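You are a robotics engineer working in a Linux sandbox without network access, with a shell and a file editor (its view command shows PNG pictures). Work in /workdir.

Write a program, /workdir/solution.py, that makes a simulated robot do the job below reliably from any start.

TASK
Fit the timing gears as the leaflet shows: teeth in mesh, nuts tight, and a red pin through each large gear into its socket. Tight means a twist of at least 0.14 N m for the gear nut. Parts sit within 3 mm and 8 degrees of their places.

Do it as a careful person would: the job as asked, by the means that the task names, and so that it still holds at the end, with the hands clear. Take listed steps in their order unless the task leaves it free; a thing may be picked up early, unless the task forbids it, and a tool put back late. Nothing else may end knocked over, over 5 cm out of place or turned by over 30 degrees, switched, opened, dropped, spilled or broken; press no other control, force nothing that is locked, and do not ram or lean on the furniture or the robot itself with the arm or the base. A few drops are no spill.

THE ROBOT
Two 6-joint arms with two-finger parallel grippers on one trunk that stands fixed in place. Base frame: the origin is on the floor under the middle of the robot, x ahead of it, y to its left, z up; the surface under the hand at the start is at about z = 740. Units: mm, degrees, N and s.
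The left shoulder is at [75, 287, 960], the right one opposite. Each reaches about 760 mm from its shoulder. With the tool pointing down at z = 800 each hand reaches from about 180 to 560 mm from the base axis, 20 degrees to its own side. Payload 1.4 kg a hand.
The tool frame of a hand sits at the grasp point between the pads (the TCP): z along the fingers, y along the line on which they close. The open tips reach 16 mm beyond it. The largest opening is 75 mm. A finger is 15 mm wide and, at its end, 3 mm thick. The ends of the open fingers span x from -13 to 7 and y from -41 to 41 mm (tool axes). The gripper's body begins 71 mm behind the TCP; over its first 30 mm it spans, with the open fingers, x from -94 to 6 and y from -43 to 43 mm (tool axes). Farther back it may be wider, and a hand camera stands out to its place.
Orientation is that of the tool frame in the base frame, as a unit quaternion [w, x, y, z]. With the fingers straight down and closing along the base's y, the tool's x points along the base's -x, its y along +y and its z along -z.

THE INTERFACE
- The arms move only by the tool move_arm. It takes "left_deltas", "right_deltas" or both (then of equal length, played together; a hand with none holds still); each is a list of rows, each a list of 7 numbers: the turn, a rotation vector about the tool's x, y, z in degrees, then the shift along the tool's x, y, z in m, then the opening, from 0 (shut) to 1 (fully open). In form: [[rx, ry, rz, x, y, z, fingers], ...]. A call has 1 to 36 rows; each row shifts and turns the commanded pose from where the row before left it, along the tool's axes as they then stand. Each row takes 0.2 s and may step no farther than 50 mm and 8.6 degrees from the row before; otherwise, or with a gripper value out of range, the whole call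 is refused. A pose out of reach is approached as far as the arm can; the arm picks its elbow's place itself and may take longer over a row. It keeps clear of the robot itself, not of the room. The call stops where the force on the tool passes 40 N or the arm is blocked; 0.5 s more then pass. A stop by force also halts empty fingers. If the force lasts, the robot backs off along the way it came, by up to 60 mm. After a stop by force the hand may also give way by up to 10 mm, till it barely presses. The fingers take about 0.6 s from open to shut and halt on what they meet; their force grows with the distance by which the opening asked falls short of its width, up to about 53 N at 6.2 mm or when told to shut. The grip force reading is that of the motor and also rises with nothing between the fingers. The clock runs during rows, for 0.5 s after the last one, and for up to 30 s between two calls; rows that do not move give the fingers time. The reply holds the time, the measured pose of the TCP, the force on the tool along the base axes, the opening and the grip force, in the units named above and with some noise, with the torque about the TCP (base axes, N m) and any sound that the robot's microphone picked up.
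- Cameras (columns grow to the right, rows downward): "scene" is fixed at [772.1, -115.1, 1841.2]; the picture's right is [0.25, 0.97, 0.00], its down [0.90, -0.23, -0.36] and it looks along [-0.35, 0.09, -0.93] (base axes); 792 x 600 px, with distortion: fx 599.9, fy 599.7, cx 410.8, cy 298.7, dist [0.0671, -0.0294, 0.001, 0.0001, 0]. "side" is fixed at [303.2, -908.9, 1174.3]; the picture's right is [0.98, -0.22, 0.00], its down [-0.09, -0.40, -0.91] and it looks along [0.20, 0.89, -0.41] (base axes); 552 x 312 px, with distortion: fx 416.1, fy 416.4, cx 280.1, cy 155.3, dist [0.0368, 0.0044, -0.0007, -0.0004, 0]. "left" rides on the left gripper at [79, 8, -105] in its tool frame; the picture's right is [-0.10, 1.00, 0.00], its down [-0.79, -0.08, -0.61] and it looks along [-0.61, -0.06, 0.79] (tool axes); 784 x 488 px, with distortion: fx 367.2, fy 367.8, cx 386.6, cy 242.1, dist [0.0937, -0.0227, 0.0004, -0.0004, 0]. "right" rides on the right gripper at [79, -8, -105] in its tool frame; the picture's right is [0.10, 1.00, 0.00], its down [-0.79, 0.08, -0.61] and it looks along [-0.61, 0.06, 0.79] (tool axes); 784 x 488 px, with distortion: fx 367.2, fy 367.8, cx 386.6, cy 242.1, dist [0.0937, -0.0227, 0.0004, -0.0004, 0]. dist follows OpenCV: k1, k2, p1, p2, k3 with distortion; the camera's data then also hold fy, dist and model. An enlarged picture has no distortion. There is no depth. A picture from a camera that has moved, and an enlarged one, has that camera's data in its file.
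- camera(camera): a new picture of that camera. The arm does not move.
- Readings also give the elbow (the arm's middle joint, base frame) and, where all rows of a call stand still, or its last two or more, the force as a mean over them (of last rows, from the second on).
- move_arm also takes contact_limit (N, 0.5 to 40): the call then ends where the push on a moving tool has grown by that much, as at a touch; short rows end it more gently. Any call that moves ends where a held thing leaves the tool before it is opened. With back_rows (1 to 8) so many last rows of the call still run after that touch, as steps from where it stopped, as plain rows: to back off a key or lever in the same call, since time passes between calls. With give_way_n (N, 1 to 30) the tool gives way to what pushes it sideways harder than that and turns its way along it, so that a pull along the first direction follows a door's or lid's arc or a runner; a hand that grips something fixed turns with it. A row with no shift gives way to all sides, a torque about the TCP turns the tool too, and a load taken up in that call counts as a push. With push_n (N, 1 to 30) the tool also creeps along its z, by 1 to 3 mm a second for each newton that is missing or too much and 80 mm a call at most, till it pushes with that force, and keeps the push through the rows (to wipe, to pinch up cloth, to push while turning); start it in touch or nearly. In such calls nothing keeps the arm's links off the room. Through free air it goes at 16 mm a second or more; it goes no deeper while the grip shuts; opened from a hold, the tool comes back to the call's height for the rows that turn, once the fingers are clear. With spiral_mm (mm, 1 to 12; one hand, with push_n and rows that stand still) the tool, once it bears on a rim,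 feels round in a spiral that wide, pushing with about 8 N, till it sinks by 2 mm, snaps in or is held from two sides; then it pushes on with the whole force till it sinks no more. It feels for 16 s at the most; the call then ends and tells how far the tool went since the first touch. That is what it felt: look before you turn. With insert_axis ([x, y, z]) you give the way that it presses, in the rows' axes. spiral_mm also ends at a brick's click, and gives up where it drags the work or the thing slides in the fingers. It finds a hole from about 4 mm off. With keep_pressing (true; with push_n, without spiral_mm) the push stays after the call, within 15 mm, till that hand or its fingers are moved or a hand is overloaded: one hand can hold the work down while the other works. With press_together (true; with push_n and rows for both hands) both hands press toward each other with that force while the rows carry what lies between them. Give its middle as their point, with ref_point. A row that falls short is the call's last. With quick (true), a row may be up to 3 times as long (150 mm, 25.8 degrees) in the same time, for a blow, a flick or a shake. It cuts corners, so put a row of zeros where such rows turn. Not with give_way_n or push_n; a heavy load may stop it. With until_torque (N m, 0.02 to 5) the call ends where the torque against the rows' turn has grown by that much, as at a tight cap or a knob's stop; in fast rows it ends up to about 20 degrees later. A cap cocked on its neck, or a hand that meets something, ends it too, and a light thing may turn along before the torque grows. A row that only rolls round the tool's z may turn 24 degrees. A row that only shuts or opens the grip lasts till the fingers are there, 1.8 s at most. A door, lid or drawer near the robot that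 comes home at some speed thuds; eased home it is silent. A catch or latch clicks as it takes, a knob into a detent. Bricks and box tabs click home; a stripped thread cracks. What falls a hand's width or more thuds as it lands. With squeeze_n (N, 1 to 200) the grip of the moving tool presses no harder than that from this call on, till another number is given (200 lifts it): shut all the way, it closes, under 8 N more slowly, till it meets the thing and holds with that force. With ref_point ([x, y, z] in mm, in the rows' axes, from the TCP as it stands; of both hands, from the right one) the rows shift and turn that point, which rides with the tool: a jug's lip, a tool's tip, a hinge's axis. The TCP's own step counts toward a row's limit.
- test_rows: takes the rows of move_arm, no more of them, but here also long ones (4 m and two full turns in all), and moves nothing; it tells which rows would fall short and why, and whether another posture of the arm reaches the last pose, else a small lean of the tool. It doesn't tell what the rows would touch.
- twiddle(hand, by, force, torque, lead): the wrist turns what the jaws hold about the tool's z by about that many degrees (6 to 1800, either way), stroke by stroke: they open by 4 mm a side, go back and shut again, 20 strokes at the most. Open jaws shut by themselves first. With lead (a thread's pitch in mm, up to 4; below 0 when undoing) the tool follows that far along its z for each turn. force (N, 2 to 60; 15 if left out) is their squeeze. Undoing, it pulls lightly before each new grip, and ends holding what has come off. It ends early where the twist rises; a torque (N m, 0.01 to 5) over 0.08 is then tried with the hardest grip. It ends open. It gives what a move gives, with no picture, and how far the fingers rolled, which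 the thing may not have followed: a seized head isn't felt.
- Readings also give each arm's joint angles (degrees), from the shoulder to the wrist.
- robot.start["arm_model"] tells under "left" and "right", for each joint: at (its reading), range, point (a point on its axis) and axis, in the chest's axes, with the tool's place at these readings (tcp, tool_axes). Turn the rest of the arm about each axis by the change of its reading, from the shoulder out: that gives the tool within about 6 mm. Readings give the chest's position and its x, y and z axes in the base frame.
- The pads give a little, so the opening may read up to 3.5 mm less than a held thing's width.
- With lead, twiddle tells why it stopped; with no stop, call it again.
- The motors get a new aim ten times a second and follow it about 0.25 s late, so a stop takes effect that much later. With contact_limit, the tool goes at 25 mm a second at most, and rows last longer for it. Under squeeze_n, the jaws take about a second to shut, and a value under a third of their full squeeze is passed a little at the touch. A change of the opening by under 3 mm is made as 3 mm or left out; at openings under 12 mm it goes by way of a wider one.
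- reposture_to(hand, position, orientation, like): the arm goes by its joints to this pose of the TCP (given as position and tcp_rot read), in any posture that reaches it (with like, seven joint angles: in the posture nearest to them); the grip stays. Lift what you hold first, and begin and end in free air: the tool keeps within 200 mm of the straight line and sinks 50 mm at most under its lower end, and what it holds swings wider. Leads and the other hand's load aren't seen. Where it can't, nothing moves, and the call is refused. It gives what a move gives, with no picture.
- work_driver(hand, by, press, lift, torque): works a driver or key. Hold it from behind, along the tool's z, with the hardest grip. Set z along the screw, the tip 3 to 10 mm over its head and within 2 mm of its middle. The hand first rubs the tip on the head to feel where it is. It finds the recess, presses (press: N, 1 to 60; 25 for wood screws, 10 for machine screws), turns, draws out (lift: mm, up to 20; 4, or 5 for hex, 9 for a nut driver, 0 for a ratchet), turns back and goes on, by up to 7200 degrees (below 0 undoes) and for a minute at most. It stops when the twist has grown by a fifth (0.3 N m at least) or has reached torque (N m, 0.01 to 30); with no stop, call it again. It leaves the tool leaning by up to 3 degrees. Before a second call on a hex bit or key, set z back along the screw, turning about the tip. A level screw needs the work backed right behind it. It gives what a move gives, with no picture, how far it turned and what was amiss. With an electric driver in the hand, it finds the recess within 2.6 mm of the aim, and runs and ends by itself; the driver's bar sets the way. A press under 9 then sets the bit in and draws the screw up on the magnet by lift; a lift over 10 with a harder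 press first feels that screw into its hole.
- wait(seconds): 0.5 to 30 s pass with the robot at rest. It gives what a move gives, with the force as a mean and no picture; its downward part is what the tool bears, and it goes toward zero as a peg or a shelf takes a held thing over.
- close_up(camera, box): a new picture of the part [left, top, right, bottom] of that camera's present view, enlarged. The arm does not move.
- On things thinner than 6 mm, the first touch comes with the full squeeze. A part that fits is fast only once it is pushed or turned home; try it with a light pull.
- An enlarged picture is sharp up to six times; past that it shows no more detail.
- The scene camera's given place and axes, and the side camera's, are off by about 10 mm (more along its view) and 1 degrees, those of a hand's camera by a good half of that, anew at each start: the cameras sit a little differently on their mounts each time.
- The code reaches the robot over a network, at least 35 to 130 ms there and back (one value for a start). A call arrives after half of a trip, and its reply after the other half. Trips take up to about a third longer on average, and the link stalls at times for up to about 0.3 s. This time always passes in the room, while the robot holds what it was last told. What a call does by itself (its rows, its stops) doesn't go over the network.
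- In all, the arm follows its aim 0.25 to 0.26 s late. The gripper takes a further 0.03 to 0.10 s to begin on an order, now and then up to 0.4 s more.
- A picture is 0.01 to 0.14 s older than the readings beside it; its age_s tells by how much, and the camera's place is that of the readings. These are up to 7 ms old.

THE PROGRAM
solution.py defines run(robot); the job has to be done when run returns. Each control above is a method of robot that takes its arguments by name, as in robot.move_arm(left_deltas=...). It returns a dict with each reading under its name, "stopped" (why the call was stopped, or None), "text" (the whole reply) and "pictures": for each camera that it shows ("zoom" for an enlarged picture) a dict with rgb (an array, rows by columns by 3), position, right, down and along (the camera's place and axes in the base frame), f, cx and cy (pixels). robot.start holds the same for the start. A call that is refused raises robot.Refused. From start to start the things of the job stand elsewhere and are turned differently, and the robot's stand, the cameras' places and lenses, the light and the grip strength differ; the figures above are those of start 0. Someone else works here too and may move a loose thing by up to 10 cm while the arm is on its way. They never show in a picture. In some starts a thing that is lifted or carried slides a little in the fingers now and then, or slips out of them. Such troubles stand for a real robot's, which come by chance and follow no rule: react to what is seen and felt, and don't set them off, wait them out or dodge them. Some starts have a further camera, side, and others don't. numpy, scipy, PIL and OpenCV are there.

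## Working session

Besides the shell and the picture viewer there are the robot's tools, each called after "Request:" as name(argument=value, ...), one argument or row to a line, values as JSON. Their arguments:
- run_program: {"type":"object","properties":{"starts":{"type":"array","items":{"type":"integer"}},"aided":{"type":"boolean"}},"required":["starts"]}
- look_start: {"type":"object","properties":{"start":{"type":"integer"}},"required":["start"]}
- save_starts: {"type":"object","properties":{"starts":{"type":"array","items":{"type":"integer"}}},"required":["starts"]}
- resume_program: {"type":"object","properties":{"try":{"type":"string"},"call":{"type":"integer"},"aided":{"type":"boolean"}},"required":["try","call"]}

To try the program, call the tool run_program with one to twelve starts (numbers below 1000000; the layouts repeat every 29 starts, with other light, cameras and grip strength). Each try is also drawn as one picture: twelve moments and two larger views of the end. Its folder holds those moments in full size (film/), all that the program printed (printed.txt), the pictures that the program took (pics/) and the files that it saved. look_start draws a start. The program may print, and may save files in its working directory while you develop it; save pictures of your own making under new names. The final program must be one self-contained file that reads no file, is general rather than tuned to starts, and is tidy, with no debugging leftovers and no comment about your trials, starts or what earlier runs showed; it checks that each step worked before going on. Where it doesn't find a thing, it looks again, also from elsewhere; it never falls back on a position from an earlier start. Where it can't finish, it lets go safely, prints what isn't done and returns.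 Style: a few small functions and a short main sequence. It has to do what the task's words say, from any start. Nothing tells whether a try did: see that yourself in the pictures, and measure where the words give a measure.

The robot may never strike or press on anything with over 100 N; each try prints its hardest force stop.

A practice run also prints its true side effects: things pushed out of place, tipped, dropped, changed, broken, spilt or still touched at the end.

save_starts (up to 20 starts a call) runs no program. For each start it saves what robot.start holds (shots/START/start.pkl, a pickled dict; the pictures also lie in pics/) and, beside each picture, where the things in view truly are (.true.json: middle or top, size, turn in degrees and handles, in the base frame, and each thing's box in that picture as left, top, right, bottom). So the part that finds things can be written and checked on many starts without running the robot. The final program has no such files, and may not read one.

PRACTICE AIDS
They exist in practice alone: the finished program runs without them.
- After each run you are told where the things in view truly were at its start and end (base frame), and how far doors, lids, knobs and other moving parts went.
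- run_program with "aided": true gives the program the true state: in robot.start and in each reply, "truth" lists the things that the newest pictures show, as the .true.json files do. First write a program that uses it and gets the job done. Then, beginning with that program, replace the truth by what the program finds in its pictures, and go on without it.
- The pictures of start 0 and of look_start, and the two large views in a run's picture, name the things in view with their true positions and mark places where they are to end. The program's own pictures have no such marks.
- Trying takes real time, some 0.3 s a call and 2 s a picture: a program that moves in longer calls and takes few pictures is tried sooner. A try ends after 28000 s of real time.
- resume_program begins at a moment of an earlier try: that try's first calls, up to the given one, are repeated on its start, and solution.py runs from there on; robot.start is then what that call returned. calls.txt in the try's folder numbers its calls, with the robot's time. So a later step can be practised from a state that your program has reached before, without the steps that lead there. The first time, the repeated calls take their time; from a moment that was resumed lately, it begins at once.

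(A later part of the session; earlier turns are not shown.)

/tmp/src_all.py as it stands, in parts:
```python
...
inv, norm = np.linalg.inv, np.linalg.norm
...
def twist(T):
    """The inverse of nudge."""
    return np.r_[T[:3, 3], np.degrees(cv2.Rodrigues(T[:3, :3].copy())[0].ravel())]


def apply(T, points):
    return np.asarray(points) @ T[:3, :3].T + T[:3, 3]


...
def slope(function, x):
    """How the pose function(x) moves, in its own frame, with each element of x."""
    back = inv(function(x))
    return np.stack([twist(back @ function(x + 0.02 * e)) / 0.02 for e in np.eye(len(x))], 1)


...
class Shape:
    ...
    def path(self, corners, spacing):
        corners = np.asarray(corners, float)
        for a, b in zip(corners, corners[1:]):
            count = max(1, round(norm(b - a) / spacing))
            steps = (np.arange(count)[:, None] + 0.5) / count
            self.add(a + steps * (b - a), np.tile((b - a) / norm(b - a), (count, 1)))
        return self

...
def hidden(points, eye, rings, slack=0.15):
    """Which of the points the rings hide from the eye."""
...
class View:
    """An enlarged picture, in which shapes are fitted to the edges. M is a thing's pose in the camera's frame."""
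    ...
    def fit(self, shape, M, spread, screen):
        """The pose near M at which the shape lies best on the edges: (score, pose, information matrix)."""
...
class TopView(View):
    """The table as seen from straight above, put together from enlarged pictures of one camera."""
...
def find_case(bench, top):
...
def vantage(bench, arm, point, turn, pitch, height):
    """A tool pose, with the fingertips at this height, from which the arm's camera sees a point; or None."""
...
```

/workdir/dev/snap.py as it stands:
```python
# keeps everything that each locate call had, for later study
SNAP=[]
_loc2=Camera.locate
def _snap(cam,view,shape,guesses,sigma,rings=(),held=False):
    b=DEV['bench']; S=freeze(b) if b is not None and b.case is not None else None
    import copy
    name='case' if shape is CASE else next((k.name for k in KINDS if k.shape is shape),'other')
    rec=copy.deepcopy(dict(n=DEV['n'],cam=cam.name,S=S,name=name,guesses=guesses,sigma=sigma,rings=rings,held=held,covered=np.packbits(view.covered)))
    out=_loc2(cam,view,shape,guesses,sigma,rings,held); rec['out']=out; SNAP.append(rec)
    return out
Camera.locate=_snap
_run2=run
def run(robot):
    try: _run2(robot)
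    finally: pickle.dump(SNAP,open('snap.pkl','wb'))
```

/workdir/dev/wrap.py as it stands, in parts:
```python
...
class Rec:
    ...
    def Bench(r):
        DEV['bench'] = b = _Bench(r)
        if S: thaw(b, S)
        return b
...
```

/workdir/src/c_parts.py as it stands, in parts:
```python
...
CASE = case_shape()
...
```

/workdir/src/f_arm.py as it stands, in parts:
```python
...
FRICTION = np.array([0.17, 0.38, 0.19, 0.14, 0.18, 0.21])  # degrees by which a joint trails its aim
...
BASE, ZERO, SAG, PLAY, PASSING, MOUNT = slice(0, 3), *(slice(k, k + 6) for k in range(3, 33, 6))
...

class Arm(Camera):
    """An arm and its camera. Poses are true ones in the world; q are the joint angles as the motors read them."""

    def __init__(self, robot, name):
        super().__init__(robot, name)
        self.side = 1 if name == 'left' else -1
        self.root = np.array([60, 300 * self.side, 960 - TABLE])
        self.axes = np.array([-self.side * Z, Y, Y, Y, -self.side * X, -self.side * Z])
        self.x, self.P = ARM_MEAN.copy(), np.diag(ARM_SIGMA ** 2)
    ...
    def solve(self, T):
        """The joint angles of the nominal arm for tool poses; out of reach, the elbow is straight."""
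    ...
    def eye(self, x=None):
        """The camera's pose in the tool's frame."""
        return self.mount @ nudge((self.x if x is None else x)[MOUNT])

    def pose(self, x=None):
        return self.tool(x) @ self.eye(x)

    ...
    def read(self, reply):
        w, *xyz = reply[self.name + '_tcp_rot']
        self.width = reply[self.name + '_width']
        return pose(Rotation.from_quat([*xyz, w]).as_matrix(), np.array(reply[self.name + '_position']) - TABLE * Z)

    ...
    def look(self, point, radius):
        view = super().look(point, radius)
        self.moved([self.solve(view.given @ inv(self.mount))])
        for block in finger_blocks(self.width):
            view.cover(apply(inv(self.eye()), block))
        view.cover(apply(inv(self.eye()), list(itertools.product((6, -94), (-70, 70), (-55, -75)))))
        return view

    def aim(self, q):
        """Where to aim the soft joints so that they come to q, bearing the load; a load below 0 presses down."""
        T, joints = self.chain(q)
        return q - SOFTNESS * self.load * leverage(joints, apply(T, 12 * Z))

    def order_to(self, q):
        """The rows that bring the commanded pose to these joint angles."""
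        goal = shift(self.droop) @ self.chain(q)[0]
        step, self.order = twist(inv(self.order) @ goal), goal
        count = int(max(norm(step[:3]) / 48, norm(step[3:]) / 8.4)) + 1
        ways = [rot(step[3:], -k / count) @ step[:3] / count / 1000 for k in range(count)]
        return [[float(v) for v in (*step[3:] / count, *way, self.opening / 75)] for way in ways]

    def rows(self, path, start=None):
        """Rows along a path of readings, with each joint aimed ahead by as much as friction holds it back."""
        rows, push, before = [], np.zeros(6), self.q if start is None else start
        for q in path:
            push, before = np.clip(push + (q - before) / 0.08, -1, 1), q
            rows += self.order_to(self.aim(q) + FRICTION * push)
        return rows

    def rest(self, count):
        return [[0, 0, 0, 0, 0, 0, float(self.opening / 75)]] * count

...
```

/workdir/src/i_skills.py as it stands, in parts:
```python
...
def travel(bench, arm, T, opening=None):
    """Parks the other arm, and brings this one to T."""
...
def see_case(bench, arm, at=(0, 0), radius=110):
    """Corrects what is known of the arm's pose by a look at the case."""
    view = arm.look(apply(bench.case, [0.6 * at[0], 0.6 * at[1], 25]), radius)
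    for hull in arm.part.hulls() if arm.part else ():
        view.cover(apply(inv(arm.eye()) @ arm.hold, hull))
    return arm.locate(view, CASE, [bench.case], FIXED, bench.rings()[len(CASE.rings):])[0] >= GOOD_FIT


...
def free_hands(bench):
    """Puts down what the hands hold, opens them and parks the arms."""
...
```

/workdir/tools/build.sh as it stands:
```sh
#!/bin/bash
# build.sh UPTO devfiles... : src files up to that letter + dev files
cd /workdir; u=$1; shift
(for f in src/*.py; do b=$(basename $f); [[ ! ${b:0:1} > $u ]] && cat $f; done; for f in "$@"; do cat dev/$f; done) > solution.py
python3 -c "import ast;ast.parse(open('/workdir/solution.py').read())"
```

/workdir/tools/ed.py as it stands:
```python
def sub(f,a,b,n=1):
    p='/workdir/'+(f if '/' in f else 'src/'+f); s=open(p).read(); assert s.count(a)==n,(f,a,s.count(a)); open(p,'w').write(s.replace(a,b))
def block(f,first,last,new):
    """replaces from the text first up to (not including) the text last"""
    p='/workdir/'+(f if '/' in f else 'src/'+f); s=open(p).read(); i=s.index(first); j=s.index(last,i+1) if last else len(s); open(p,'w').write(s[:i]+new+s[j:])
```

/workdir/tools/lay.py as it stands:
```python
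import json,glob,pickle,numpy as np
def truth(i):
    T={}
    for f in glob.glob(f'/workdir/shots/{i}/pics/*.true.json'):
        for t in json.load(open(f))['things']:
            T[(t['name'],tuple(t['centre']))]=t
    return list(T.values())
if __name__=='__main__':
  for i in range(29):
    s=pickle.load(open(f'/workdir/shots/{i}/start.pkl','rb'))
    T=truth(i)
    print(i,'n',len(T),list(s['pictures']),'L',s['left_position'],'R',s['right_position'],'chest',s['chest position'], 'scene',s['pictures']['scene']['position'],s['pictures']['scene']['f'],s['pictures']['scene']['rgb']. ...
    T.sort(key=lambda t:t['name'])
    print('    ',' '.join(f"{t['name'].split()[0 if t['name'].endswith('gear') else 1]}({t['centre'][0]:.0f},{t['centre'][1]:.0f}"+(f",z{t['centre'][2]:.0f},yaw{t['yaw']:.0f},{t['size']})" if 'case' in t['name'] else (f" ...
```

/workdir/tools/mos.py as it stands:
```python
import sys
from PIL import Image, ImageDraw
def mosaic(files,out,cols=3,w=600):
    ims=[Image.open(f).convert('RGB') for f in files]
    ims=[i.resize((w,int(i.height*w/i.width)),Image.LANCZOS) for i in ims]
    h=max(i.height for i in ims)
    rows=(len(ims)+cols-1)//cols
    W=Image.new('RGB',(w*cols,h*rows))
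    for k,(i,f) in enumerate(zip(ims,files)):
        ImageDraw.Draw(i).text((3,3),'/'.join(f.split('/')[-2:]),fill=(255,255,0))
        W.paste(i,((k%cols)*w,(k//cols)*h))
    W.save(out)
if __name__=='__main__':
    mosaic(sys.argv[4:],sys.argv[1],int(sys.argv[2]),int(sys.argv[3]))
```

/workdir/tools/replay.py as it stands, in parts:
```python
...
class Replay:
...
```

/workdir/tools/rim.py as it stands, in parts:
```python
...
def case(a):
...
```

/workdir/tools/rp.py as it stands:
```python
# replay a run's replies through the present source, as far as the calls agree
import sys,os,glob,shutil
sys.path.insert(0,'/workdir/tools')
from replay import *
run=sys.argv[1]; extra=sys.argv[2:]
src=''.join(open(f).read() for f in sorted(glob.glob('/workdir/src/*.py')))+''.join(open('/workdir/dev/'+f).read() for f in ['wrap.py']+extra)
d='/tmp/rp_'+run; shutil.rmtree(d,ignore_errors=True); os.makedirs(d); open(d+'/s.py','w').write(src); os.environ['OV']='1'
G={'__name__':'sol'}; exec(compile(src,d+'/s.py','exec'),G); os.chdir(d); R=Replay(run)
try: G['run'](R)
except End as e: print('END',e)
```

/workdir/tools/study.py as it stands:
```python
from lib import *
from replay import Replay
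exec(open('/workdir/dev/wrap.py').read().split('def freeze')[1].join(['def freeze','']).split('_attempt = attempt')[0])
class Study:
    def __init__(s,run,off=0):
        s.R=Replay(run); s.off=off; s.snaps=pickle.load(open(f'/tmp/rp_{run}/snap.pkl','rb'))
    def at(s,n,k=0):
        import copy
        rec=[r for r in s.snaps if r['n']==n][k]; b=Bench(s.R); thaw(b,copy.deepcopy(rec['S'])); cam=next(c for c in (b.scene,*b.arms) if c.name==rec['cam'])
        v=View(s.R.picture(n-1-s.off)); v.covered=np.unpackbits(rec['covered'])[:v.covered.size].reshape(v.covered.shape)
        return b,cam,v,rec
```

```bash
cd /workdir; R=runs/023_start; python3 tools/mos.py pics/a.png 3 560 ${R}7/ov/0054_1.jpg ${R}7/ov/0080_1.jpg ${R}5/ov/0173_1.jpg ${R}5/ov/0174_1.jpg ${R}5/ov/0171_1.jpg $(ls ${R}7/ov/00[34]*.jpg | tail -1); grep -n "calibrate\|case " ${R}7/log.txt | head -14 | cut -c1-220;  grep  "calibrate\|case " ${R}5/log.txt | head -50 | cut -c1-200 | awk 'NR<14 || NR>26'
```

```text
5:[11 t9]    case scene 0.83 innov [-0.68  0.72 -3.45]
6:[11 t9]    case scene 0.83 innov [-0.02 -0.03 -0.03]
23:[26 t9]  > calibrate  left
26:[32 t27]   case left 0.78 innov [ 16.54  12.75 -10.67]
27:[34 t31]   case left 0.72 innov [ 6.08 -2.73  8.4 ]
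28:[36 t33]   case left 0.75 innov [-0.25  1.32 -2.59]
29:[38 t35]   case left 0.76 innov [3.82 0.54 6.13]
30:[38 t35]  calibrate left base [35.76 12.5  -0.62] zero [ 1.06  2.03 -1.1   4.73 -0.13 -0.76] mount [-2.66 -4.01 11.07  0.43 -0.21  0.17]
31:[38 t35]  > calibrate  right
34:[45 t51]   case right 0.80 innov [19.26 -7.2   0.24]
35:[47 t56]   case right 0.81 innov [ 1.16  0.87 -1.46]
36:[49 t59]   case right 0.78 innov [-0.06 -1.85 -0.93]
37:[51 t61]   case right 0.77 innov [-0.47 -0.22  0.74]
38:[51 t61]  calibrate right base [20.78  2.56  0.53] zero [-1.06  1.12 -0.84  2.03 -0.35 -0.61] mount [-5.61 -0.65  6.22  0.9   0.05 -0.18]
[11 t10]    case scene 0.86 innov [-1.66 -0.07 -1.25]
[11 t10]    case scene 0.86 innov [-0.09  0.    0.01]
[26 t10]  > calibrate  left
[32 t28]   case left 0.85 innov [ 7.73 10.6  -0.81]
[34 t32]   case left 0.79 innov [ 0.55 -0.58  1.1 ]
[36 t34]   case left 0.82 innov [ 1.79 -0.24 -1.01]
[38 t36]   case left 0.06 innov [0. 0. 0.]
[40 t37]   case left 0.09 innov [0. 0. 0.]
[42 t39]   case left 0.81 innov [-0.29 -0.86  1.06]
[42 t39]  calibrate left base [11.27  1.48 -2.16] zero [-0.27  0.76 -0.19  2.31  0.35 -0.78] mount [-2.33 -1.15 -2.16  0.11  0.02 -0.38]
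[42 t39]  > calibrate  right
[49 t54]   case right 0.82 innov [ 3.46 -4.28  0.01]
[51 t58]   case right 0.83 innov [-0.6  -0.4  -0.27]
[118 t127]    case left 0.83 innov [-0.23 -0.2  -0.42]
[121 t129]  case left 0.82 innov [-1.1   1.53 -1.24]
[136 t147]   case left 0.88 innov [ 2.08  1.78 -0.03]
[139 t148]   case left 0.87 innov [-0.42 -0.31 -0.23]
[144 t152]   case left 0.83 innov [0.33 0.07 0.17]
[148 t156]   case left 0.82 innov [-0.18  0.37  0.98]
[151 t160]   case left 0.82 innov [0.31 0.9  0.11]
[154 t165]   case left 0.83 innov [0.03 0.92 0.11]
[158 t171]   case left 0.83 innov [-0.15  0.12  0.56]
[162 t176]   case left 0.80 innov [ 0.61  0.86 -0.74]
[166 t180]   case left 0.79 innov [-0.22  0.06 -0.31]
[170 t184]    case left 0.83 innov [-0.18 -0.03 -0.68]
[173 t186]  case left 0.84 innov [-2.55  2.25 -3.5 ]
```

View /workdir/pics/a.png

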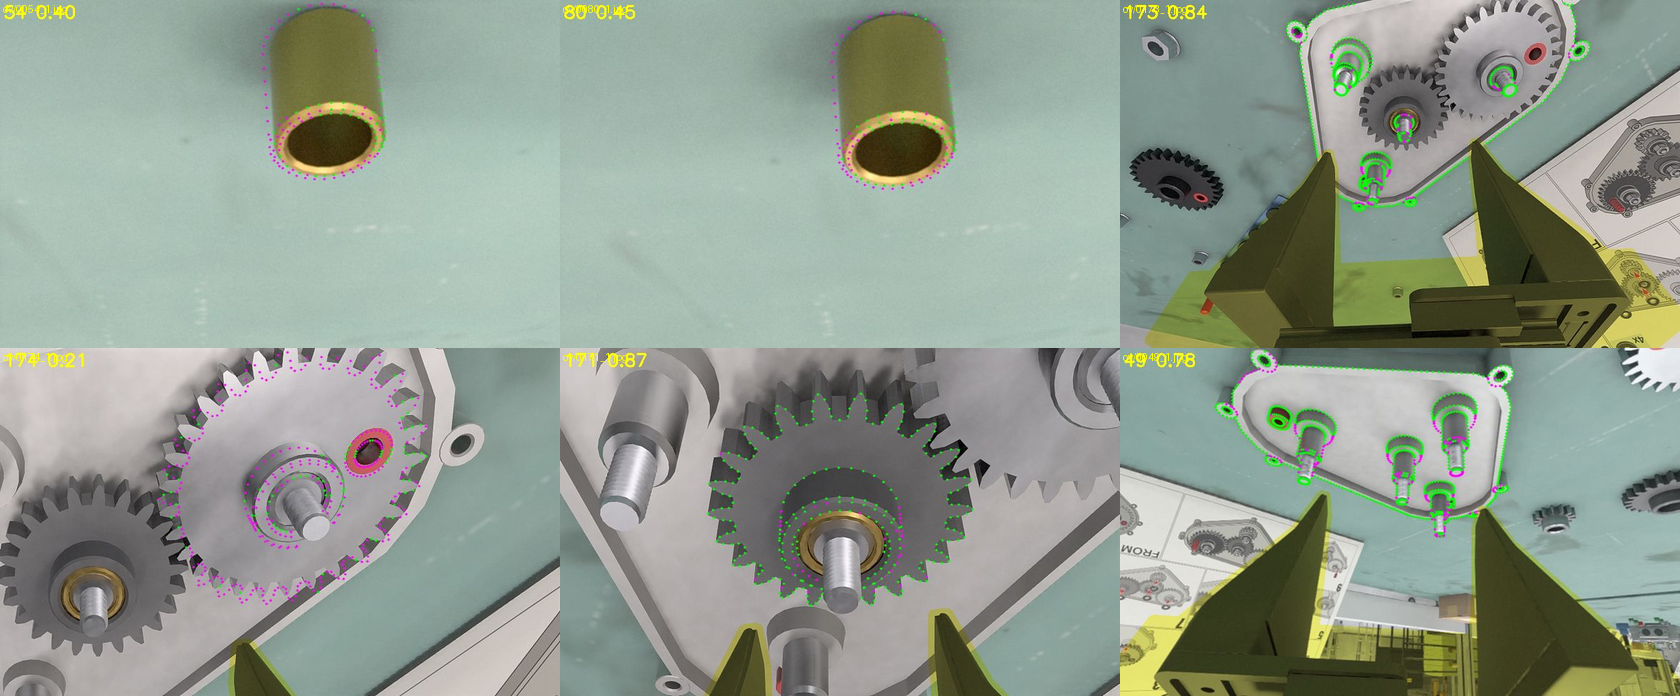

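```bash
cd /workdir; for s in 5 7; do python3 tools/rp.py 023_start$s snap.py >/dev/null 2>&1 & done; wait
cat > /tmp/q1.py <<'E'
import sys; sys.path.insert(0,'/workdir/tools')
from study import *
run=sys.argv[1]; S=Study(run); name=sys.argv[2]
last=S.at(max(r['n'] for r in S.snaps if r['cam']==name and r['name']=='case'))[1]
for r in S.snaps:
    if r['name']!='case' or r['cam']!=name: continue
    b,cam,v,rec=S.at(r['n']); M=inv(cam.pose())@b.case; eye=cam.pose()[:3,3]
    scr=lambda P: hidden(apply(b.case,P),eye,np.reshape(rec['rings'],(-1,6)))
    P=cam.P.copy(); P[PASSING,PASSING]+=np.eye(6)*1.0
    G=slope(lambda x: inv(cam.pose(x))@b.case,cam.x)
    s,M2,I=v.fit(CASE,M,G@P@G.T+1e-4*np.eye(6),scr)
    # joint errors that the view asks for, with the final mount and base
    x=last.x.copy(); x[PASSING]=0
    for _ in range(4):
        G=slope(lambda x: inv(cam.pose(x))@b.case,x)[:,PASSING]
        x[PASSING]+=np.linalg.solve(G.T@I@G+np.eye(6)*0.3,G.T@I@twist(inv(inv(cam.pose(x))@b.case)@M2)-0.3*x[PASSING])
    print(r['n'],'%.2f %.2f'%(r['out'][0],s),'q',cam.q.round(0),'lean',cam.lean.round(0).astype(int),'err',x[PASSING],'load',round(cam.load,1))
print(last.x[SAG],last.x[PLAY],last.x[MOUNT],last.x[ZERO])
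E
python3 /tmp/q1.py 023_start5 left; python3 /tmp/q1.py 023_start7 left; sed -n 23,25p runs/023_start7/log.txt
```

```text
32 0.85 0.85 q [48. 38. 68. 61. 99. 39.] lean [ 1 -1  1 -1  1  1] err [ 0.22  0.02  0.25 -0.2   0.28  0.16] load 0
34 0.79 0.79 q [ 40.  41.  68.  56.  80. -36.] lean [-1  0  1 -1 -1 -1] err [ 0.05  0.03 -0.02 -0.05 -0.04  0.15] load 0
36 0.82 0.82 q [ 45.  20. 108.  19.  90.   2.] lean [ 1 -1  1 -1  0  1] err [-0.04  0.2   0.13 -0.08 -0.07 -0.23] load 0
38 0.06 0.80 q [44. 67. 26. 78. 89.  2.] lean [-1 -1  1 -1 -1  1] err [ 0.05 -1.84  7.97 -1.92  0.15  0.09] load 0
40 0.09 0.85 q [49. 20. 92. 47. 96. 20.] lean [ 1 -1  1 -1  1  1] err [ 0.23  0.18 -3.34  0.41  0.24  0.  ] load 0
42 0.81 0.81 q [ 39.  20.  93.  46.  84. -17.] lean [-1  0  1 -1 -1 -1] err [ 0.2  -0.02  0.24 -0.29  0.08  0.22] load 0
69 0.83 0.83 q [44. 51. 60. 51. 91.  5.] lean [ 0  0 -1  1  1  1] err [-0.13  0.05  0.03 -0.02  0.08 -0.02] load 0.4
72 0.85 0.85 q [45. 52. 62. 48. 90.  5.] lean [ 1  0  1 -1 -1  1] err [-0.01  0.01  0.1  -0.05  0.13 -0.04] load 0.4
76 0.85 0.85 q [44. 53. 65. 44. 90.  5.] lean [-1  0  1 -1 -1  0] err [-0.04 -0.01  0.05  0.01  0.12 -0.08] load 0.4
80 0.80 0.80 q [44. 55. 68. 39. 90.  5.] lean [ 1 -1  1 -1 -1  0] err [-0.09  0.01 -0.03  0.13  0.04 -0.12] load -1.5
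84 0.86 0.86 q [44. 51. 62. 48. 90.  5.] lean [ 0 -1  1  0 -1  0] err [-0.06  0.02  0.2  -0.15  0.08 -0.1 ] load 0
99 0.84 0.84 q [36. 53. 55. 61. 93. 22.] lean [1 0 0 0 1 0] err [ 0.19 -0.11 -0.03 -0.11  0.07  0.15] load 4.5
102 0.84 0.84 q [35. 53. 58. 58. 92. 22.] lean [-1  0  1 -1  0  0] err [ 0.16 -0.02 -0.17 -0.01  0.11  0.15] load 4.5
107 0.81 0.82 q [35. 54. 61. 54. 92. 22.] lean [ 1  0  1 -1  0  0] err [ 0.06 -0.01 -0.17 -0.01  0.12  0.09] load 4.5
111 0.80 0.80 q [35. 55. 61. 54. 92. 22.] lean [-1  0  1 -1  0 -1] err [ 0.04  0.03 -0.35  0.14  0.09  0.04] load 4.5
114 0.81 0.81 q [35. 57. 63. 50. 92. 22.] lean [-1 -1  1 -1  0  1] err [ 0.04 -0.06 -0.22  0.21  0.11  0.13] load -1.5
118 0.83 0.83 q [35. 53. 60. 57. 92. 22.] lean [-1 -1  1 -1  0  0] err [ 0.11  0.03 -0.12  0.01  0.15  0.19] load 0
121 0.82 0.83 q [44. 62. 33. 77. 90.  2.] lean [ 1 -1  1  0 -1 -1] err [ 0.07 -0.93  2.09 -1.14  0.19  0.13] load 0
136 0.88 0.88 q [44. 51. 59. 52. 87. -9.] lean [-1 -1  1 -1 -1 -1] err [-0.15  0.02 -0.04 -0.04  0.13 -0.02] load 3.0
139 0.87 0.87 q [44. 51. 62. 49. 86. -9.] lean [ 0 -1  1 -1 -1  1] err [-0.09  0.1  -0.12  0.05  0.08  0.01] load 3.0
144 0.83 0.84 q [44. 53. 63. 46. 86. -9.] lean [ 0 -1  1 -1 -1 -1] err [-0.1   0.1  -0.21  0.12  0.09 -0.1 ] load 3.0
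148 0.82 0.83 q [44. 53. 66. 43. 86. -9.] lean [ 0 -1  1 -1 -1  0] err [-0.11 -0.07 -0.13  0.27  0.08 -0.14] load -1.5
151 0.82 0.83 q [44. 53. 67. 41. 86. -9.] lean [-1 -1  1 -1  1  1] err [-0.18 -0.09 -0.01  0.17  0.02 -0.14] load -2.0
154 0.83 0.83 q [44. 53. 67. 41. 86. -9.] lean [ 1 -1  1 -1  0  1] err [-0.19 -0.15  0.14  0.11 -0.   -0.14] load -3.0
158 0.83 0.83 q [44. 53. 66. 42. 86. -9.] lean [-1 -1  1  0  0  0] err [-0.12 -0.11 -0.01  0.19  0.01 -0.16] load -2.0
162 0.80 0.80 q [44. 54. 68. 39. 86. -9.] lean [-1 -1  1 -1 -1  0] err [-0.21  0.09 -0.1   0.11 -0.02 -0.11] load -2.0
166 0.79 0.79 q [44. 54. 68. 38. 86. -9.] lean [-1 -1  1 -1  0  0] err [-0.09  0.08 -0.05  0.09  0.04 -0.17] load -2.0
170 0.83 0.83 q [ 44.  50.  65.  46.  86. -10.] lean [-1 -1  1  0 -1 -1] err [-0.05  0.13 -0.03  0.01  0.07 -0.13] load 0
173 0.84 0.85 q [44. 63. 32. 77. 89.  2.] lean [ 1 -1  1 -1  1  1] err [ 0.   -0.83  2.64 -1.06  0.11  0.16] load 0
[-0.    0.02  0.17 -0.26  0.05 -0.01] [0.15 0.02 0.   0.01 0.02 0.07] [-2.37 -1.67 -2.23 -0.11  0.03 -0.37] [-0.45  0.38 -1.19  2.73  0.26 -0.89]
32 0.78 0.78 q [ 32.  58.  35.  72. 103.  40.] lean [ 0  1  0 -1  0  1] err [0.09 0.16 0.21 0.19 0.15 0.06] load 0
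34 0.72 0.72 q [ 21.  52.  47.  60.  78. -35.] lean [-1 -1  1 -1  0 -1] err [ 0.03  0.21 -1.06  0.42  0.01  0.08] load 0
36 0.75 0.75 q [27. 32. 91. 23. 92.  4.] lean [ 1  0 -1  1  1  1] err [-0.07 -0.03  0.12 -0.19 -0.07 -0.11] load 0
38 0.76 0.76 q [27. 52. 55. 48. 91.  4.] lean [-1  1 -1  1  0  1] err [-0.3  -0.14 -1.06  0.38 -0.01  0.07] load 0
[-0.    0.1  -0.08 -0.3   0.03 -0.  ] [ 0.18 -0.11  0.08  0.02  0.06  0.19] [-2.65 -4.11 11.05  0.38 -0.21  0.17] [ 1.14  1.4  -1.92  4.94 -0.11 -0.74]
[26 t9]  > calibrate  left
[28 t19]   held 0.72 moved [-0.  0. -0.  0. -0. -0.]
[30 t20]   held 0.74 moved [-0.08  0.05 -0.04 -0.01 -0.   -0.  ]
```

```bash
cd /workdir; cat > /tmp/q2.py <<'E'
import sys; sys.path.insert(0,'/workdir/tools')
from lib import *
from replay import Replay
for run in '023_start5','023_start7':
    R=Replay(run); a=Arm(R,'left'); print(R.start['chest position'])
    for k in range(29,42):
        name,_,kw,r,_=R.log[k]
        if name=='move_arm' and 'left_deltas' in kw: print(k+1,len(kw['left_deltas']),a.solve(a.read(r)).round(1),r['left_joint angles'],r['left_wrist_force'],r['t'],[l for l in r['text'].split('\n') if 'joints' in l and 'angles' not in l])
        elif name=='close_up': p=r['pictures']['zoom']; print(k+1,'  look',a.solve(View({**p,'rgb':np.zeros((2,2,3))}).given@inv(a.mount)).round(1),p.get('age_s'))
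E
python3 /tmp/q2.py | cut -c1-260
```

```text
[0.0, 0.0, 959.9]
30   look [-70.7 -25.4 100.7  69.4  89.6  -0.7] 0.134
31 30 [48.1 38.4 67.7 61.4 99.3 38.9] [48.1, 38.4, 0.0, 67.8, 61.3, 99.3, 38.9] [-1.5, 2.4, -1.0] 28.4 ["left joints allow a turn about the tool's z of: [160.0, -80.0]"]
32   look [48.1 38.2 68.1 61.2 99.3 38.8] 0.119
33 11 [ 40.   41.2  68.1  56.5  80.3 -36.3] [39.9, 41.2, 0.0, 67.9, 56.6, 80.2, -36.3] [0.5, -0.8, 0.7] 31.6 ["left joints allow a turn about the tool's z of: [80.0, -160.0]"]
34   look [ 39.9  41.   68.4  56.4  80.2 -36.4] 0.132
35 7 [ 44.6  20.6 108.3  18.6  90.1   1.9] [44.6, 20.6, 0.0, 108.2, 18.7, 90.1, 1.9] [1.3, -0.1, 0.7] 33.7 ["left joints allow a turn about the tool's z of: [120.0, -120.0]"]
36   look [ 44.5  20.4 108.4  18.6  90.    1.9] 0.125
37 5 [44.  67.8 24.7 78.8 89.3  2.2] [44.1, 67.8, 0.0, 24.8, 78.7, 89.4, 2.3] [-2.5, 3.0, 0.5] 35.7 ["left joints allow a turn about the tool's z of: [120.0, -120.0]"]
38   look [44.1 67.4 25.9 78.1 89.3  2.2] 0.108
39 5 [49.  19.9 91.3 46.9 96.3 20.5] [49.0, 19.8, 0.0, 91.3, 46.9, 96.3, 20.5] [1.5, -2.0, 0.9] 37.4 ["left joints allow a turn about the tool's z of: [140.0, -100.0]"]
40   look [49.1 19.7 91.6 46.6 96.3 20.5] 0.124
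41 5 [ 39.5  20.2  92.5  45.6  83.6 -16.9] [39.5, 20.2, 0.0, 92.4, 45.7, 83.6, -16.9] [0.7, -0.1, -0.4] 39.2 ["left joints allow a turn about the tool's z of: [100.0, -140.0]"]
42   look [ 39.4  20.   92.6  45.6  83.5 -17. ] 0.118
[-0.0, 0.0, 960.0]
30   look [-70.3 -25.4 100.2  69.6  90.   -0.4] 0.023
31 30 [ 32.   58.3  34.8  71.6 103.2  39.8] [32.0, 58.1, 0.0, 35.2, 71.4, 103.2, 39.8] [0.9, -1.2, -0.7] 27.0 ["left joints allow a turn about the tool's z of: [20.0, -70.0]"]
32   look [ 31.9  58.3  35.   71.7 103.1  39.8] 0.038
33 17 [ 20.6  51.9  46.6  60.3  77.6 -35.4] [20.6, 51.8, 0.0, 46.8, 60.2, 77.6, -35.4] [2.1, -0.4, 0.1] 31.3 ["left joints allow a turn about the tool's z of: [80.0, -160.0]"]
34   look [ 20.7  51.6  47.1  60.   77.7 -35.4] 0.05
35 6 [27.3 32.1 91.5 22.3 92.   3.5] [27.4, 32.2, 0.0, 91.3, 22.4, 92.0, 3.5] [3.2, -1.0, -0.1] 33.3 ["left joints allow a turn about the tool's z of: [120.0, -110.0]"]
36   look [27.4 32.2 91.3 22.6 92.   3.6] 0.031
37 3 [26.8 51.6 55.2 47.9 91.1  3.7] [26.8, 51.6, 0.0, 55.2, 47.8, 91.1, 3.8] [-4.1, 2.6, -0.7] 34.7 ["left joints allow a turn about the tool's z of: [120.0, -110.0]"]
38   look [26.8 51.8 54.6 48.2 91.2  3.9] 0.022
40   look [85.1 62.6 13.8 69.  99.  23.5] 0.035
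42   look [85.1 62.6 13.8 69.  98.9 23.3] 0.03
```

```bash
cd /workdir; cat > dev/lag.py <<'E'
def run(robot):
    robot = Rec(robot); DEV['bench'] = b = Bench(robot); DEV['t0'] = time.time()
    free_hands(b); top = TopView(b.scene, [(x, y, 0) for x in (480,) for y in (-160, 160)], 200); find_case(b, top)
    arm = b.arms[0]
    Ts = [vantage(b, arm, b.case[:3, 3] + 20 * Z, *v) for v in ((35, 15, 150), (0, 30, 110), (0, 5, 100), (15, 20, 170))]
    for T in Ts + Ts[1:3]:
        travel(b, arm, T, 75); print('q', arm.q.round(1), 't', DEV['t'])
        Ms = []
        for k in range(4):
            if k == 3: robot.wait(seconds=2)
            v = arm.look(apply(b.case, [0, 0, 25]), 150); P = arm.P.copy(); P[PASSING, PASSING] += np.eye(6)
            G = slope(lambda x: inv(arm.pose(x)) @ b.case, arm.x)
            s, M, I = v.fit(CASE, inv(arm.pose()) @ b.case, G @ P @ G.T + 1e-4 * np.eye(6), lambda P: np.zeros(len(P), bool)); Ms.append((s, M, v.given, robot.last.get('t'), robot.last['pictures']['zoom'].get('age_s')))
        for s, M, g, t, age in Ms[:3]: print('  %.2f' % s, t, age, 'seen', twist(Ms[-1][1] @ inv(M)).round(1), 'read', twist(inv(Ms[-1][2]) @ g).round(1))
        see_case(b, arm, radius=150)
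E
tools/build.sh z wrap.py lag.py
```

```text
(no output)
```

Request:
run_program(
  starts=[5,7],
)

```text
start 5: the program ran to its end; ended at 46 s after 47 calls; force stops 0; side effects: none; picture: runs/024_start5/film.png
truly, at the start (base frame, mm): idler bush middle [297.0, 175.0, 752.0], turned -51.0 degrees; idler gear middle [314.0, 366.0, 752.0], turned 110.0 degrees; gear washer middle [415.0, -266.0, 754.0], turned -90.0 degrees; crank gear middle [286.0, 84.0, 752.0], turned 92.0 degrees; gear washer middle [415.0, -322.0, 754.0], turned -90.0 degrees; cam gear middle [480.0, 250.0, 752.0], turned 52.0 degrees; gear washer middle [416.0, -365.0, 753.0], turned -86.0 degrees; pump gear middle [306.0, -296.0, 752.0], turned -8.0 degrees; gear washer middle [415.0, -434.0, 754.0], turned -90.0 degrees; timing pin middle [425.0, -536.0, 766.0], turned 61.0 degrees; timing pin middle [564.0, -419.0, 766.0], turned -32.0 degrees; gear nut middle [257.0, -141.0, 746.0], turned 15.0 degrees; gear nut middle [263.0, -428.0, 746.0], turned 35.0 degrees; gear nut middle [373.0, -456.0, 746.0], turned 180.0 degrees; gear nut middle [679.0, -340.0, 746.0], turned 137.0 degrees; timing case middle [425.0, -48.0, 771.0], turned -90.0 degrees
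truly, at the end (base frame, mm): idler bush middle [297.0, 175.0, 752.0], turned -51.0 degrees; idler gear middle [314.0, 366.0, 752.0], turned 110.0 degrees; gear washer middle [415.0, -266.0, 754.0], turned -90.0 degrees; crank gear middle [286.0, 84.0, 752.0], turned 92.0 degrees; gear washer middle [415.0, -322.0, 754.0], turned -90.0 degrees; cam gear middle [480.0, 250.0, 752.0], turned 52.0 degrees; gear washer middle [416.0, -365.0, 753.0], turned -86.0 degrees; pump gear middle [306.0, -296.0, 752.0], turned -8.0 degrees; gear washer middle [415.0, -434.0, 754.0], turned -90.0 degrees; timing pin middle [425.0, -536.0, 766.0], turned 61.0 degrees; timing pin middle [564.0, -419.0, 766.0], turned -32.0 degrees; gear nut middle [257.0, -141.0, 746.0], turned 15.0 degrees; gear nut middle [263.0, -428.0, 746.0], turned 35.0 degrees; gear nut middle [373.0, -456.0, 746.0], turned 180.0 degrees; gear nut middle [679.0, -340.0, 746.0], turned 137.0 degrees; timing case middle [425.0, -48.0, 771.0], turned -90.0 degrees
q [48.  38.1 68.6 61.2 99.3 39.1] t 18.1
  0.84 None 0.107 seen [ 0.1  0.  -0.1  0.   0.   0. ] read [ 0.1 -0.1  0.   0.   0.   0. ]
  0.85 None 0.101 seen [ 0.1 -0.  -0.   0.   0.   0. ] read [ 0.1 -0.  -0.   0.   0.   0. ]
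  0.84 None 0.107 seen [ 0.1 -0.   0.   0.   0.   0. ] read [ 0.1 -0.  -0.   0.   0.   0. ]
q [ 43.8  20.9 107.5  19.1  89.9   0.9] t 24.0
  0.81 None 0.113 seen [-0.6  0.8  0.4  0.1  0.1 -0.2] read [-0.4  0.9 -0.1 -0.  -0.   0.1]
  0.81 None 0.106 seen [-0.1  0.9  0.   0.  -0.   0. ] read [-0.3  0.6  0.   0.   0.   0. ]
  0.80 None 0.11 seen [-0.1  0.4  0.1  0.  -0.   0. ] read [-0.  -0.1  0.  -0.   0.  -0. ]
q [43.8 52.  55.2 60.  89.6  1.5] t 28.9
  0.80 None 0.126 seen [-0.  -1.  -0.2 -0.1  0.   0. ] read [ 0.3 -0.3 -0.5  0.1  0.  -0.1]
  0.81 None 0.132 seen [ 0.  -0.1 -0.4  0.1 -0.  -0. ] read [ 0.1 -0.  -0.1  0.  -0.  -0. ]
  0.80 None 0.119 seen [ 0. -0. -0.  0.  0. -0.] read [-0.  -0.  -0.2 -0.  -0.  -0. ]
q [48.9 19.8 92.5 46.  96.1 19.8] t 33.7
  0.83 None 0.105 seen [ 0.2  0.4  0.2 -0.1 -0.1  0. ] read [ 0.1  0.2  0.1 -0.   0.  -0.1]
  0.84 None 0.102 seen [ 0.1  0.   0.1  0.   0.  -0. ] read [ 0.1  0.1  0.  -0.   0.  -0. ]
  0.83 None 0.118 seen [ 0.   0.   0.1 -0.   0.  -0. ] read [ 0.1  0.1  0.  -0.   0.  -0. ]
q [ 44.   19.6 109.7  17.9  90.1   1.4] t 38.1
  0.80 None 0.111 seen [-0.2  0.7 -0.8  0.3  0.  -0. ] read [-0.1  0.3 -0.1 -0.  -0.1 -0. ]
  0.81 None 0.128 seen [-0.1  0.1 -0.2  0.  -0.  -0. ] read [-0.1 -0.   0.2 -0.  -0.   0. ]
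  0.81 None 0.108 seen [-0.1  0.1 -0.  -0.  -0.   0. ] read [-0.1  0.1  0.1 -0.  -0.   0. ]
q [44.3 51.8 56.2 58.9 89.5  1.5] t 42.9
  0.81 None 0.117 seen [ 0.2 -0.1  0.5 -0.1  0.  -0. ] read [ 0.1 -0.2 -0.1  0.   0.   0. ]
  0.80 None 0.11 seen [ 0.1 -0.1 -0.   0.   0.  -0. ] read [ 0.1 -0.2 -0.1  0.   0.  -0. ]
  0.80 None 0.127 seen [ 0.1 -0.1 -0.   0.   0.  -0. ] read [ 0.1 -0.2 -0.1  0.   0.  -0. ]

start 7: the program ran to its end; ended at 44 s after 47 calls; force stops 0; side effects: none; picture: runs/024_start7/film.png
truly, at the start (base frame, mm): idler bush middle [695.0, 452.0, 752.0], turned -98.0 degrees; idler gear middle [451.0, 300.0, 752.0], turned -58.0 degrees; gear washer middle [566.0, -161.0, 754.0], turned -95.0 degrees; crank gear middle [556.0, 278.0, 752.0], turned 43.0 degrees; gear washer middle [565.0, -222.0, 754.0], turned -90.0 degrees; cam gear middle [391.0, 105.0, 752.0], turned -28.0 degrees; gear washer middle [565.0, -278.0, 754.0], turned -90.0 degrees; pump gear middle [691.0, -208.0, 752.0], turned -108.0 degrees; gear washer middle [565.0, -334.0, 754.0], turned -90.0 degrees; timing pin middle [428.0, -137.0, 766.0], turned 151.0 degrees; timing pin middle [732.0, -364.0, 766.0], turned 14.0 degrees; gear nut middle [483.0, -245.0, 746.0], turned 62.0 degrees; gear nut middle [473.0, -174.0, 746.0], turned -94.0 degrees; gear nut middle [424.0, -57.0, 746.0], turned 178.0 degrees; gear nut middle [459.0, -303.0, 746.0], turned -172.0 degrees; timing case middle [575.0, 52.0, 771.0], turned -90.0 degrees
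truly, at the end (base frame, mm): idler bush middle [695.0, 452.0, 752.0], turned -98.0 degrees; idler gear middle [451.0, 300.0, 752.0], turned -58.0 degrees; gear washer middle [566.0, -161.0, 754.0], turned -95.0 degrees; crank gear middle [556.0, 278.0, 752.0], turned 43.0 degrees; gear washer middle [565.0, -222.0, 754.0], turned -90.0 degrees; cam gear middle [391.0, 105.0, 752.0], turned -28.0 degrees; gear washer middle [565.0, -278.0, 754.0], turned -90.0 degrees; pump gear middle [691.0, -208.0, 752.0], turned -108.0 degrees; gear washer middle [565.0, -334.0, 754.0], turned -90.0 degrees; timing pin middle [428.0, -137.0, 766.0], turned 151.0 degrees; timing pin middle [732.0, -364.0, 766.0], turned 14.0 degrees; gear nut middle [483.0, -245.0, 746.0], turned 62.0 degrees; gear nut middle [473.0, -174.0, 746.0], turned -94.0 degrees; gear nut middle [424.0, -57.0, 746.0], turned 178.0 degrees; gear nut middle [459.0, -303.0, 746.0], turned -172.0 degrees; timing case middle [575.0, 52.0, 771.0], turned -90.0 degrees
q [ 32.   59.2  31.1  72.5 103.2  39.7] t 17.0
  0.79 None 0.047 seen [ 1.3 -8.6  2.9  2.   0.6  1.1] read [-2.   6.  -0.3 -1.5 -0.5 -1. ]
  0.80 None 0.027 seen [ 1.9 -8.6  1.7  2.2  0.7  1.3] read [ 0.7 -1.5 -0.1  0.3  0.1  0.2]
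  0.78 None 0.02 seen [ 0.9 -4.1  0.8  1.1  0.3  0.6] read [ 0.7 -1.7  0.1  0.4  0.1  0.3]
q [26.8 32.  88.4 25.  91.5  3.9] t 22.7
  0.76 None 0.017 seen [ 1.1 14.9  7.5 -2.9  0.2  0.1] read [-0.1 -0.2  0.1 -0.1 -0.  -0. ]
  0.76 None 0.037 seen [ 0.8 11.9  6.1 -2.4  0.2  0.1] read [ 0.2  2.5  2.  -0.6  0.  -0. ]
  0.77 None 0.033 seen [ 0.3  4.5  2.4 -0.9  0.1  0. ] read [ 0.3  2.   1.5 -0.4  0.  -0. ]
q [25.8 50.6 58.2 46.7 90.9  3.3] t 27.4
  0.76 None 0.045 seen [-0.2 -1.2 -0.2  0.2 -0.  -0. ] read [-0.  -0.9  0.2  0.1  0.   0. ]
  0.76 None 0.028 seen [-0.2 -0.2 -0.1  0.   0.  -0. ] read [ 0.  -0.4  0.3  0.   0.   0. ]
  0.77 None 0.044 seen [-0.1 -0.2 -0.1  0.  -0.  -0. ] read [-0.  -0.2 -0.2  0.  -0.   0. ]
q [30.3 34.1 70.4 52.6 96.9 21.1] t 32.1
  0.80 None 0.022 seen [ 0.5  0.3  1.   0.  -0.3  0.1] read [ 0.5  0.3  0.8  0.  -0.3  0. ]
  0.80 None 0.042 seen [ 0.5  0.3  1.   0.  -0.3  0.1] read [ 0.5  0.2  0.8  0.  -0.3  0.1]
  0.79 None 0.039 seen [ 0.5  0.3  1.   0.  -0.3  0.1] read [ 0.5  0.1  0.9  0.  -0.3  0.1]
q [26.3 31.6 90.5 23.7 91.1  3.3] t 36.5
  0.76 None 0.037 seen [-0.1  0.   0.1  0.  -0.   0. ] read [ 0.1  0.1  0.1 -0.  -0.  -0. ]
  0.76 None 0.02 seen [-0.1  0.   0.   0.  -0.  -0. ] read [ 0.  0.  0. -0. -0. -0.]
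  0.76 None 0.037 seen [-0.1  0.   0.1  0.  -0.   0. ] read [-0.3 -0.1  0.2  0.  -0.   0. ]
q [25.9 52.  55.6 48.4 90.6  3.4] t 40.8
  0.74 None 0.022 seen [-0.3 -2.9 -0.4  0.6 -0.  -0. ] read [ 0.1 -1.2 -0.3  0.2 -0.  -0. ]
  0.76 None 0.018 seen [-0.1 -1.  -0.2  0.2 -0.  -0. ] read [-0.1 -1.  -0.4  0.2 -0.   0. ]
  0.74 None 0.045 seen [-0.1 -0.2 -0.1  0.1 -0.  -0. ] read [-0.  -0.3 -0.1  0.1 -0.   0. ]
```

```bash
cd /workdir; python3 - <<'E'
import sys; sys.path.insert(0,'tools')
from ed import *
block('f_arm.py',"    def rows(","    def rest(",'''    def rows(self, path):
        """Rows along a path of readings, with each joint aimed ahead by as much as friction holds it back."""
        rows, push, before = [], np.zeros(6), self.q
        for q in eased(self.q, path):
            push, before = np.clip(push + (q - before) / 0.08, -1, 1), q
            rows += self.order_to(self.aim(q) + FRICTION * push)
        return rows

''')
sub('f_arm.py',"class Arm(Camera):",'''def eased(start, path):
    """Adds points to a path so that the heavy joints go slowly, and more so at its ends; else the arm keeps swaying."""
    points = np.array([start, *path])
    travel = np.r_[0, np.cumsum(abs(np.diff(points, axis=0))[:, :4].max(1) + 1e-6)]
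    marks = [0]
    for goal in travel[1:]:
        while marks[-1] < goal:
            pace = min(7, 2 + marks[-1] / 2, 1 + (travel[-1] - marks[-1]) / 3)
            marks.append(goal - (goal - marks[-1]) * (1 - 1 / np.ceil((goal - marks[-1]) / pace)))
    return np.stack([np.interp(marks[1:], travel, joint) for joint in points.T], 1)


class Arm(Camera):''')
sub('dev/lag.py',"        for s, M, g, t, age in Ms[:3]: print('  %.2f' % s, t, age, 'seen', twist(Ms[-1][1] @ inv(M)).round(1), 'read', twist(inv(Ms[-1][2]) @ g).round(1))","        print('   ', ['%.1f/%.1f' % (norm(twist(Ms[-1][1] @ inv(M))[:3]), norm(twist(inv(Ms[-1][2]) @ g)[:3])) for s, M, g, t, age in Ms[:3]])")
sub('dev/lag.py',"Ts + Ts[1:3]","Ts + Ts[1:3] + Ts[:2]")
E
python3 - <<'E'
import sys; sys.path.insert(0,'/workdir/tools')
from lib import *
print(eased(np.zeros(6),list(np.linspace(0,80,6)[1:,None]*np.ones(6)))[:,0], eased(np.zeros(6),[np.zeros(6)]).shape, eased(np.zeros(6),[np.ones(6)*1.2])[:,0], eased(np.zeros(6),[np.ones(6)*3,np.ones(6)*6])[:,0])
E
tools/build.sh z wrap.py lag.py
```

```text
[ 1.78  4.62  8.41 12.21 16.   21.33 26.67 32.   37.33 42.67 48.   53.33 58.67 64.   69.33 72.89 75.26 77.63 78.81 80.  ] (1, 6) [1.2] [1.5  3.   4.5  5.25 6.  ]
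```

Request:
run_program(
  starts=[7],
)

```text
start 7: the program ran to its end; ended at 69 s after 62 calls; force stops 0; side effects: none; picture: runs/025_start7/film.png
truly, at the start (base frame, mm): idler bush middle [695.0, 452.0, 752.0], turned -98.0 degrees; idler gear middle [451.0, 300.0, 752.0], turned -58.0 degrees; gear washer middle [566.0, -161.0, 754.0], turned -95.0 degrees; crank gear middle [556.0, 278.0, 752.0], turned 43.0 degrees; gear washer middle [565.0, -222.0, 754.0], turned -90.0 degrees; cam gear middle [391.0, 105.0, 752.0], turned -28.0 degrees; gear washer middle [565.0, -278.0, 754.0], turned -90.0 degrees; pump gear middle [691.0, -208.0, 752.0], turned -108.0 degrees; gear washer middle [565.0, -334.0, 754.0], turned -90.0 degrees; timing pin middle [428.0, -137.0, 766.0], turned 151.0 degrees; timing pin middle [732.0, -364.0, 766.0], turned 14.0 degrees; gear nut middle [483.0, -245.0, 746.0], turned 62.0 degrees; gear nut middle [473.0, -174.0, 746.0], turned -94.0 degrees; gear nut middle [424.0, -57.0, 746.0], turned 178.0 degrees; gear nut middle [459.0, -303.0, 746.0], turned -172.0 degrees; timing case middle [575.0, 52.0, 771.0], turned -90.0 degrees
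truly, at the end (base frame, mm): idler bush middle [695.0, 452.0, 752.0], turned -98.0 degrees; idler gear middle [451.0, 300.0, 752.0], turned -58.0 degrees; gear washer middle [566.0, -161.0, 754.0], turned -95.0 degrees; crank gear middle [556.0, 278.0, 752.0], turned 43.0 degrees; gear washer middle [565.0, -222.0, 754.0], turned -90.0 degrees; cam gear middle [391.0, 105.0, 752.0], turned -28.0 degrees; gear washer middle [565.0, -278.0, 754.0], turned -90.0 degrees; pump gear middle [691.0, -208.0, 752.0], turned -108.0 degrees; gear washer middle [565.0, -334.0, 754.0], turned -90.0 degrees; timing pin middle [428.0, -137.0, 766.0], turned 151.0 degrees; timing pin middle [732.0, -364.0, 766.0], turned 14.0 degrees; gear nut middle [483.0, -245.0, 746.0], turned 62.0 degrees; gear nut middle [473.0, -174.0, 746.0], turned -94.0 degrees; gear nut middle [424.0, -57.0, 746.0], turned 178.0 degrees; gear nut middle [459.0, -303.0, 746.0], turned -172.0 degrees; timing case middle [575.0, 52.0, 771.0], turned -90.0 degrees
q [ 31.8  59.1  31.4  73.3 103.3  39.6] t 21.2
    ['1.4/1.5', '0.4/0.2', '0.0/0.1']
q [26.8 32.4 88.3 25.2 91.4  3.8] t 29.0
    ['0.7/0.7', '0.1/0.2', '0.1/0.2']
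q [25.8 51.6 55.4 48.3 90.6  3.1] t 35.6
    ['0.1/0.1', '0.1/0.1', '0.0/0.1']
q [30.3 34.1 70.4 52.4 96.8 21.1] t 41.6
    ['0.3/0.3', '0.2/0.2', '0.2/0.1']
q [26.1 31.6 90.3 23.5 90.9  3.1] t 47.8
    ['0.6/1.0', '0.2/0.1', '0.1/0.0']
q [25.8 51.6 55.8 47.7 90.4  3.3] t 53.9
    ['0.1/0.1', '0.1/0.1', '0.1/0.1']
q [ 33.1  47.   52.4  61.4 103.4  43.2] t 59.3
    ['0.7/0.3', '0.2/0.1', '0.1/0.1']
q [26.7 31.7 90.6 23.2 91.   3.8] t 65.8
    ['0.1/0.1', '0.1/0.1', '0.1/0.1']
```

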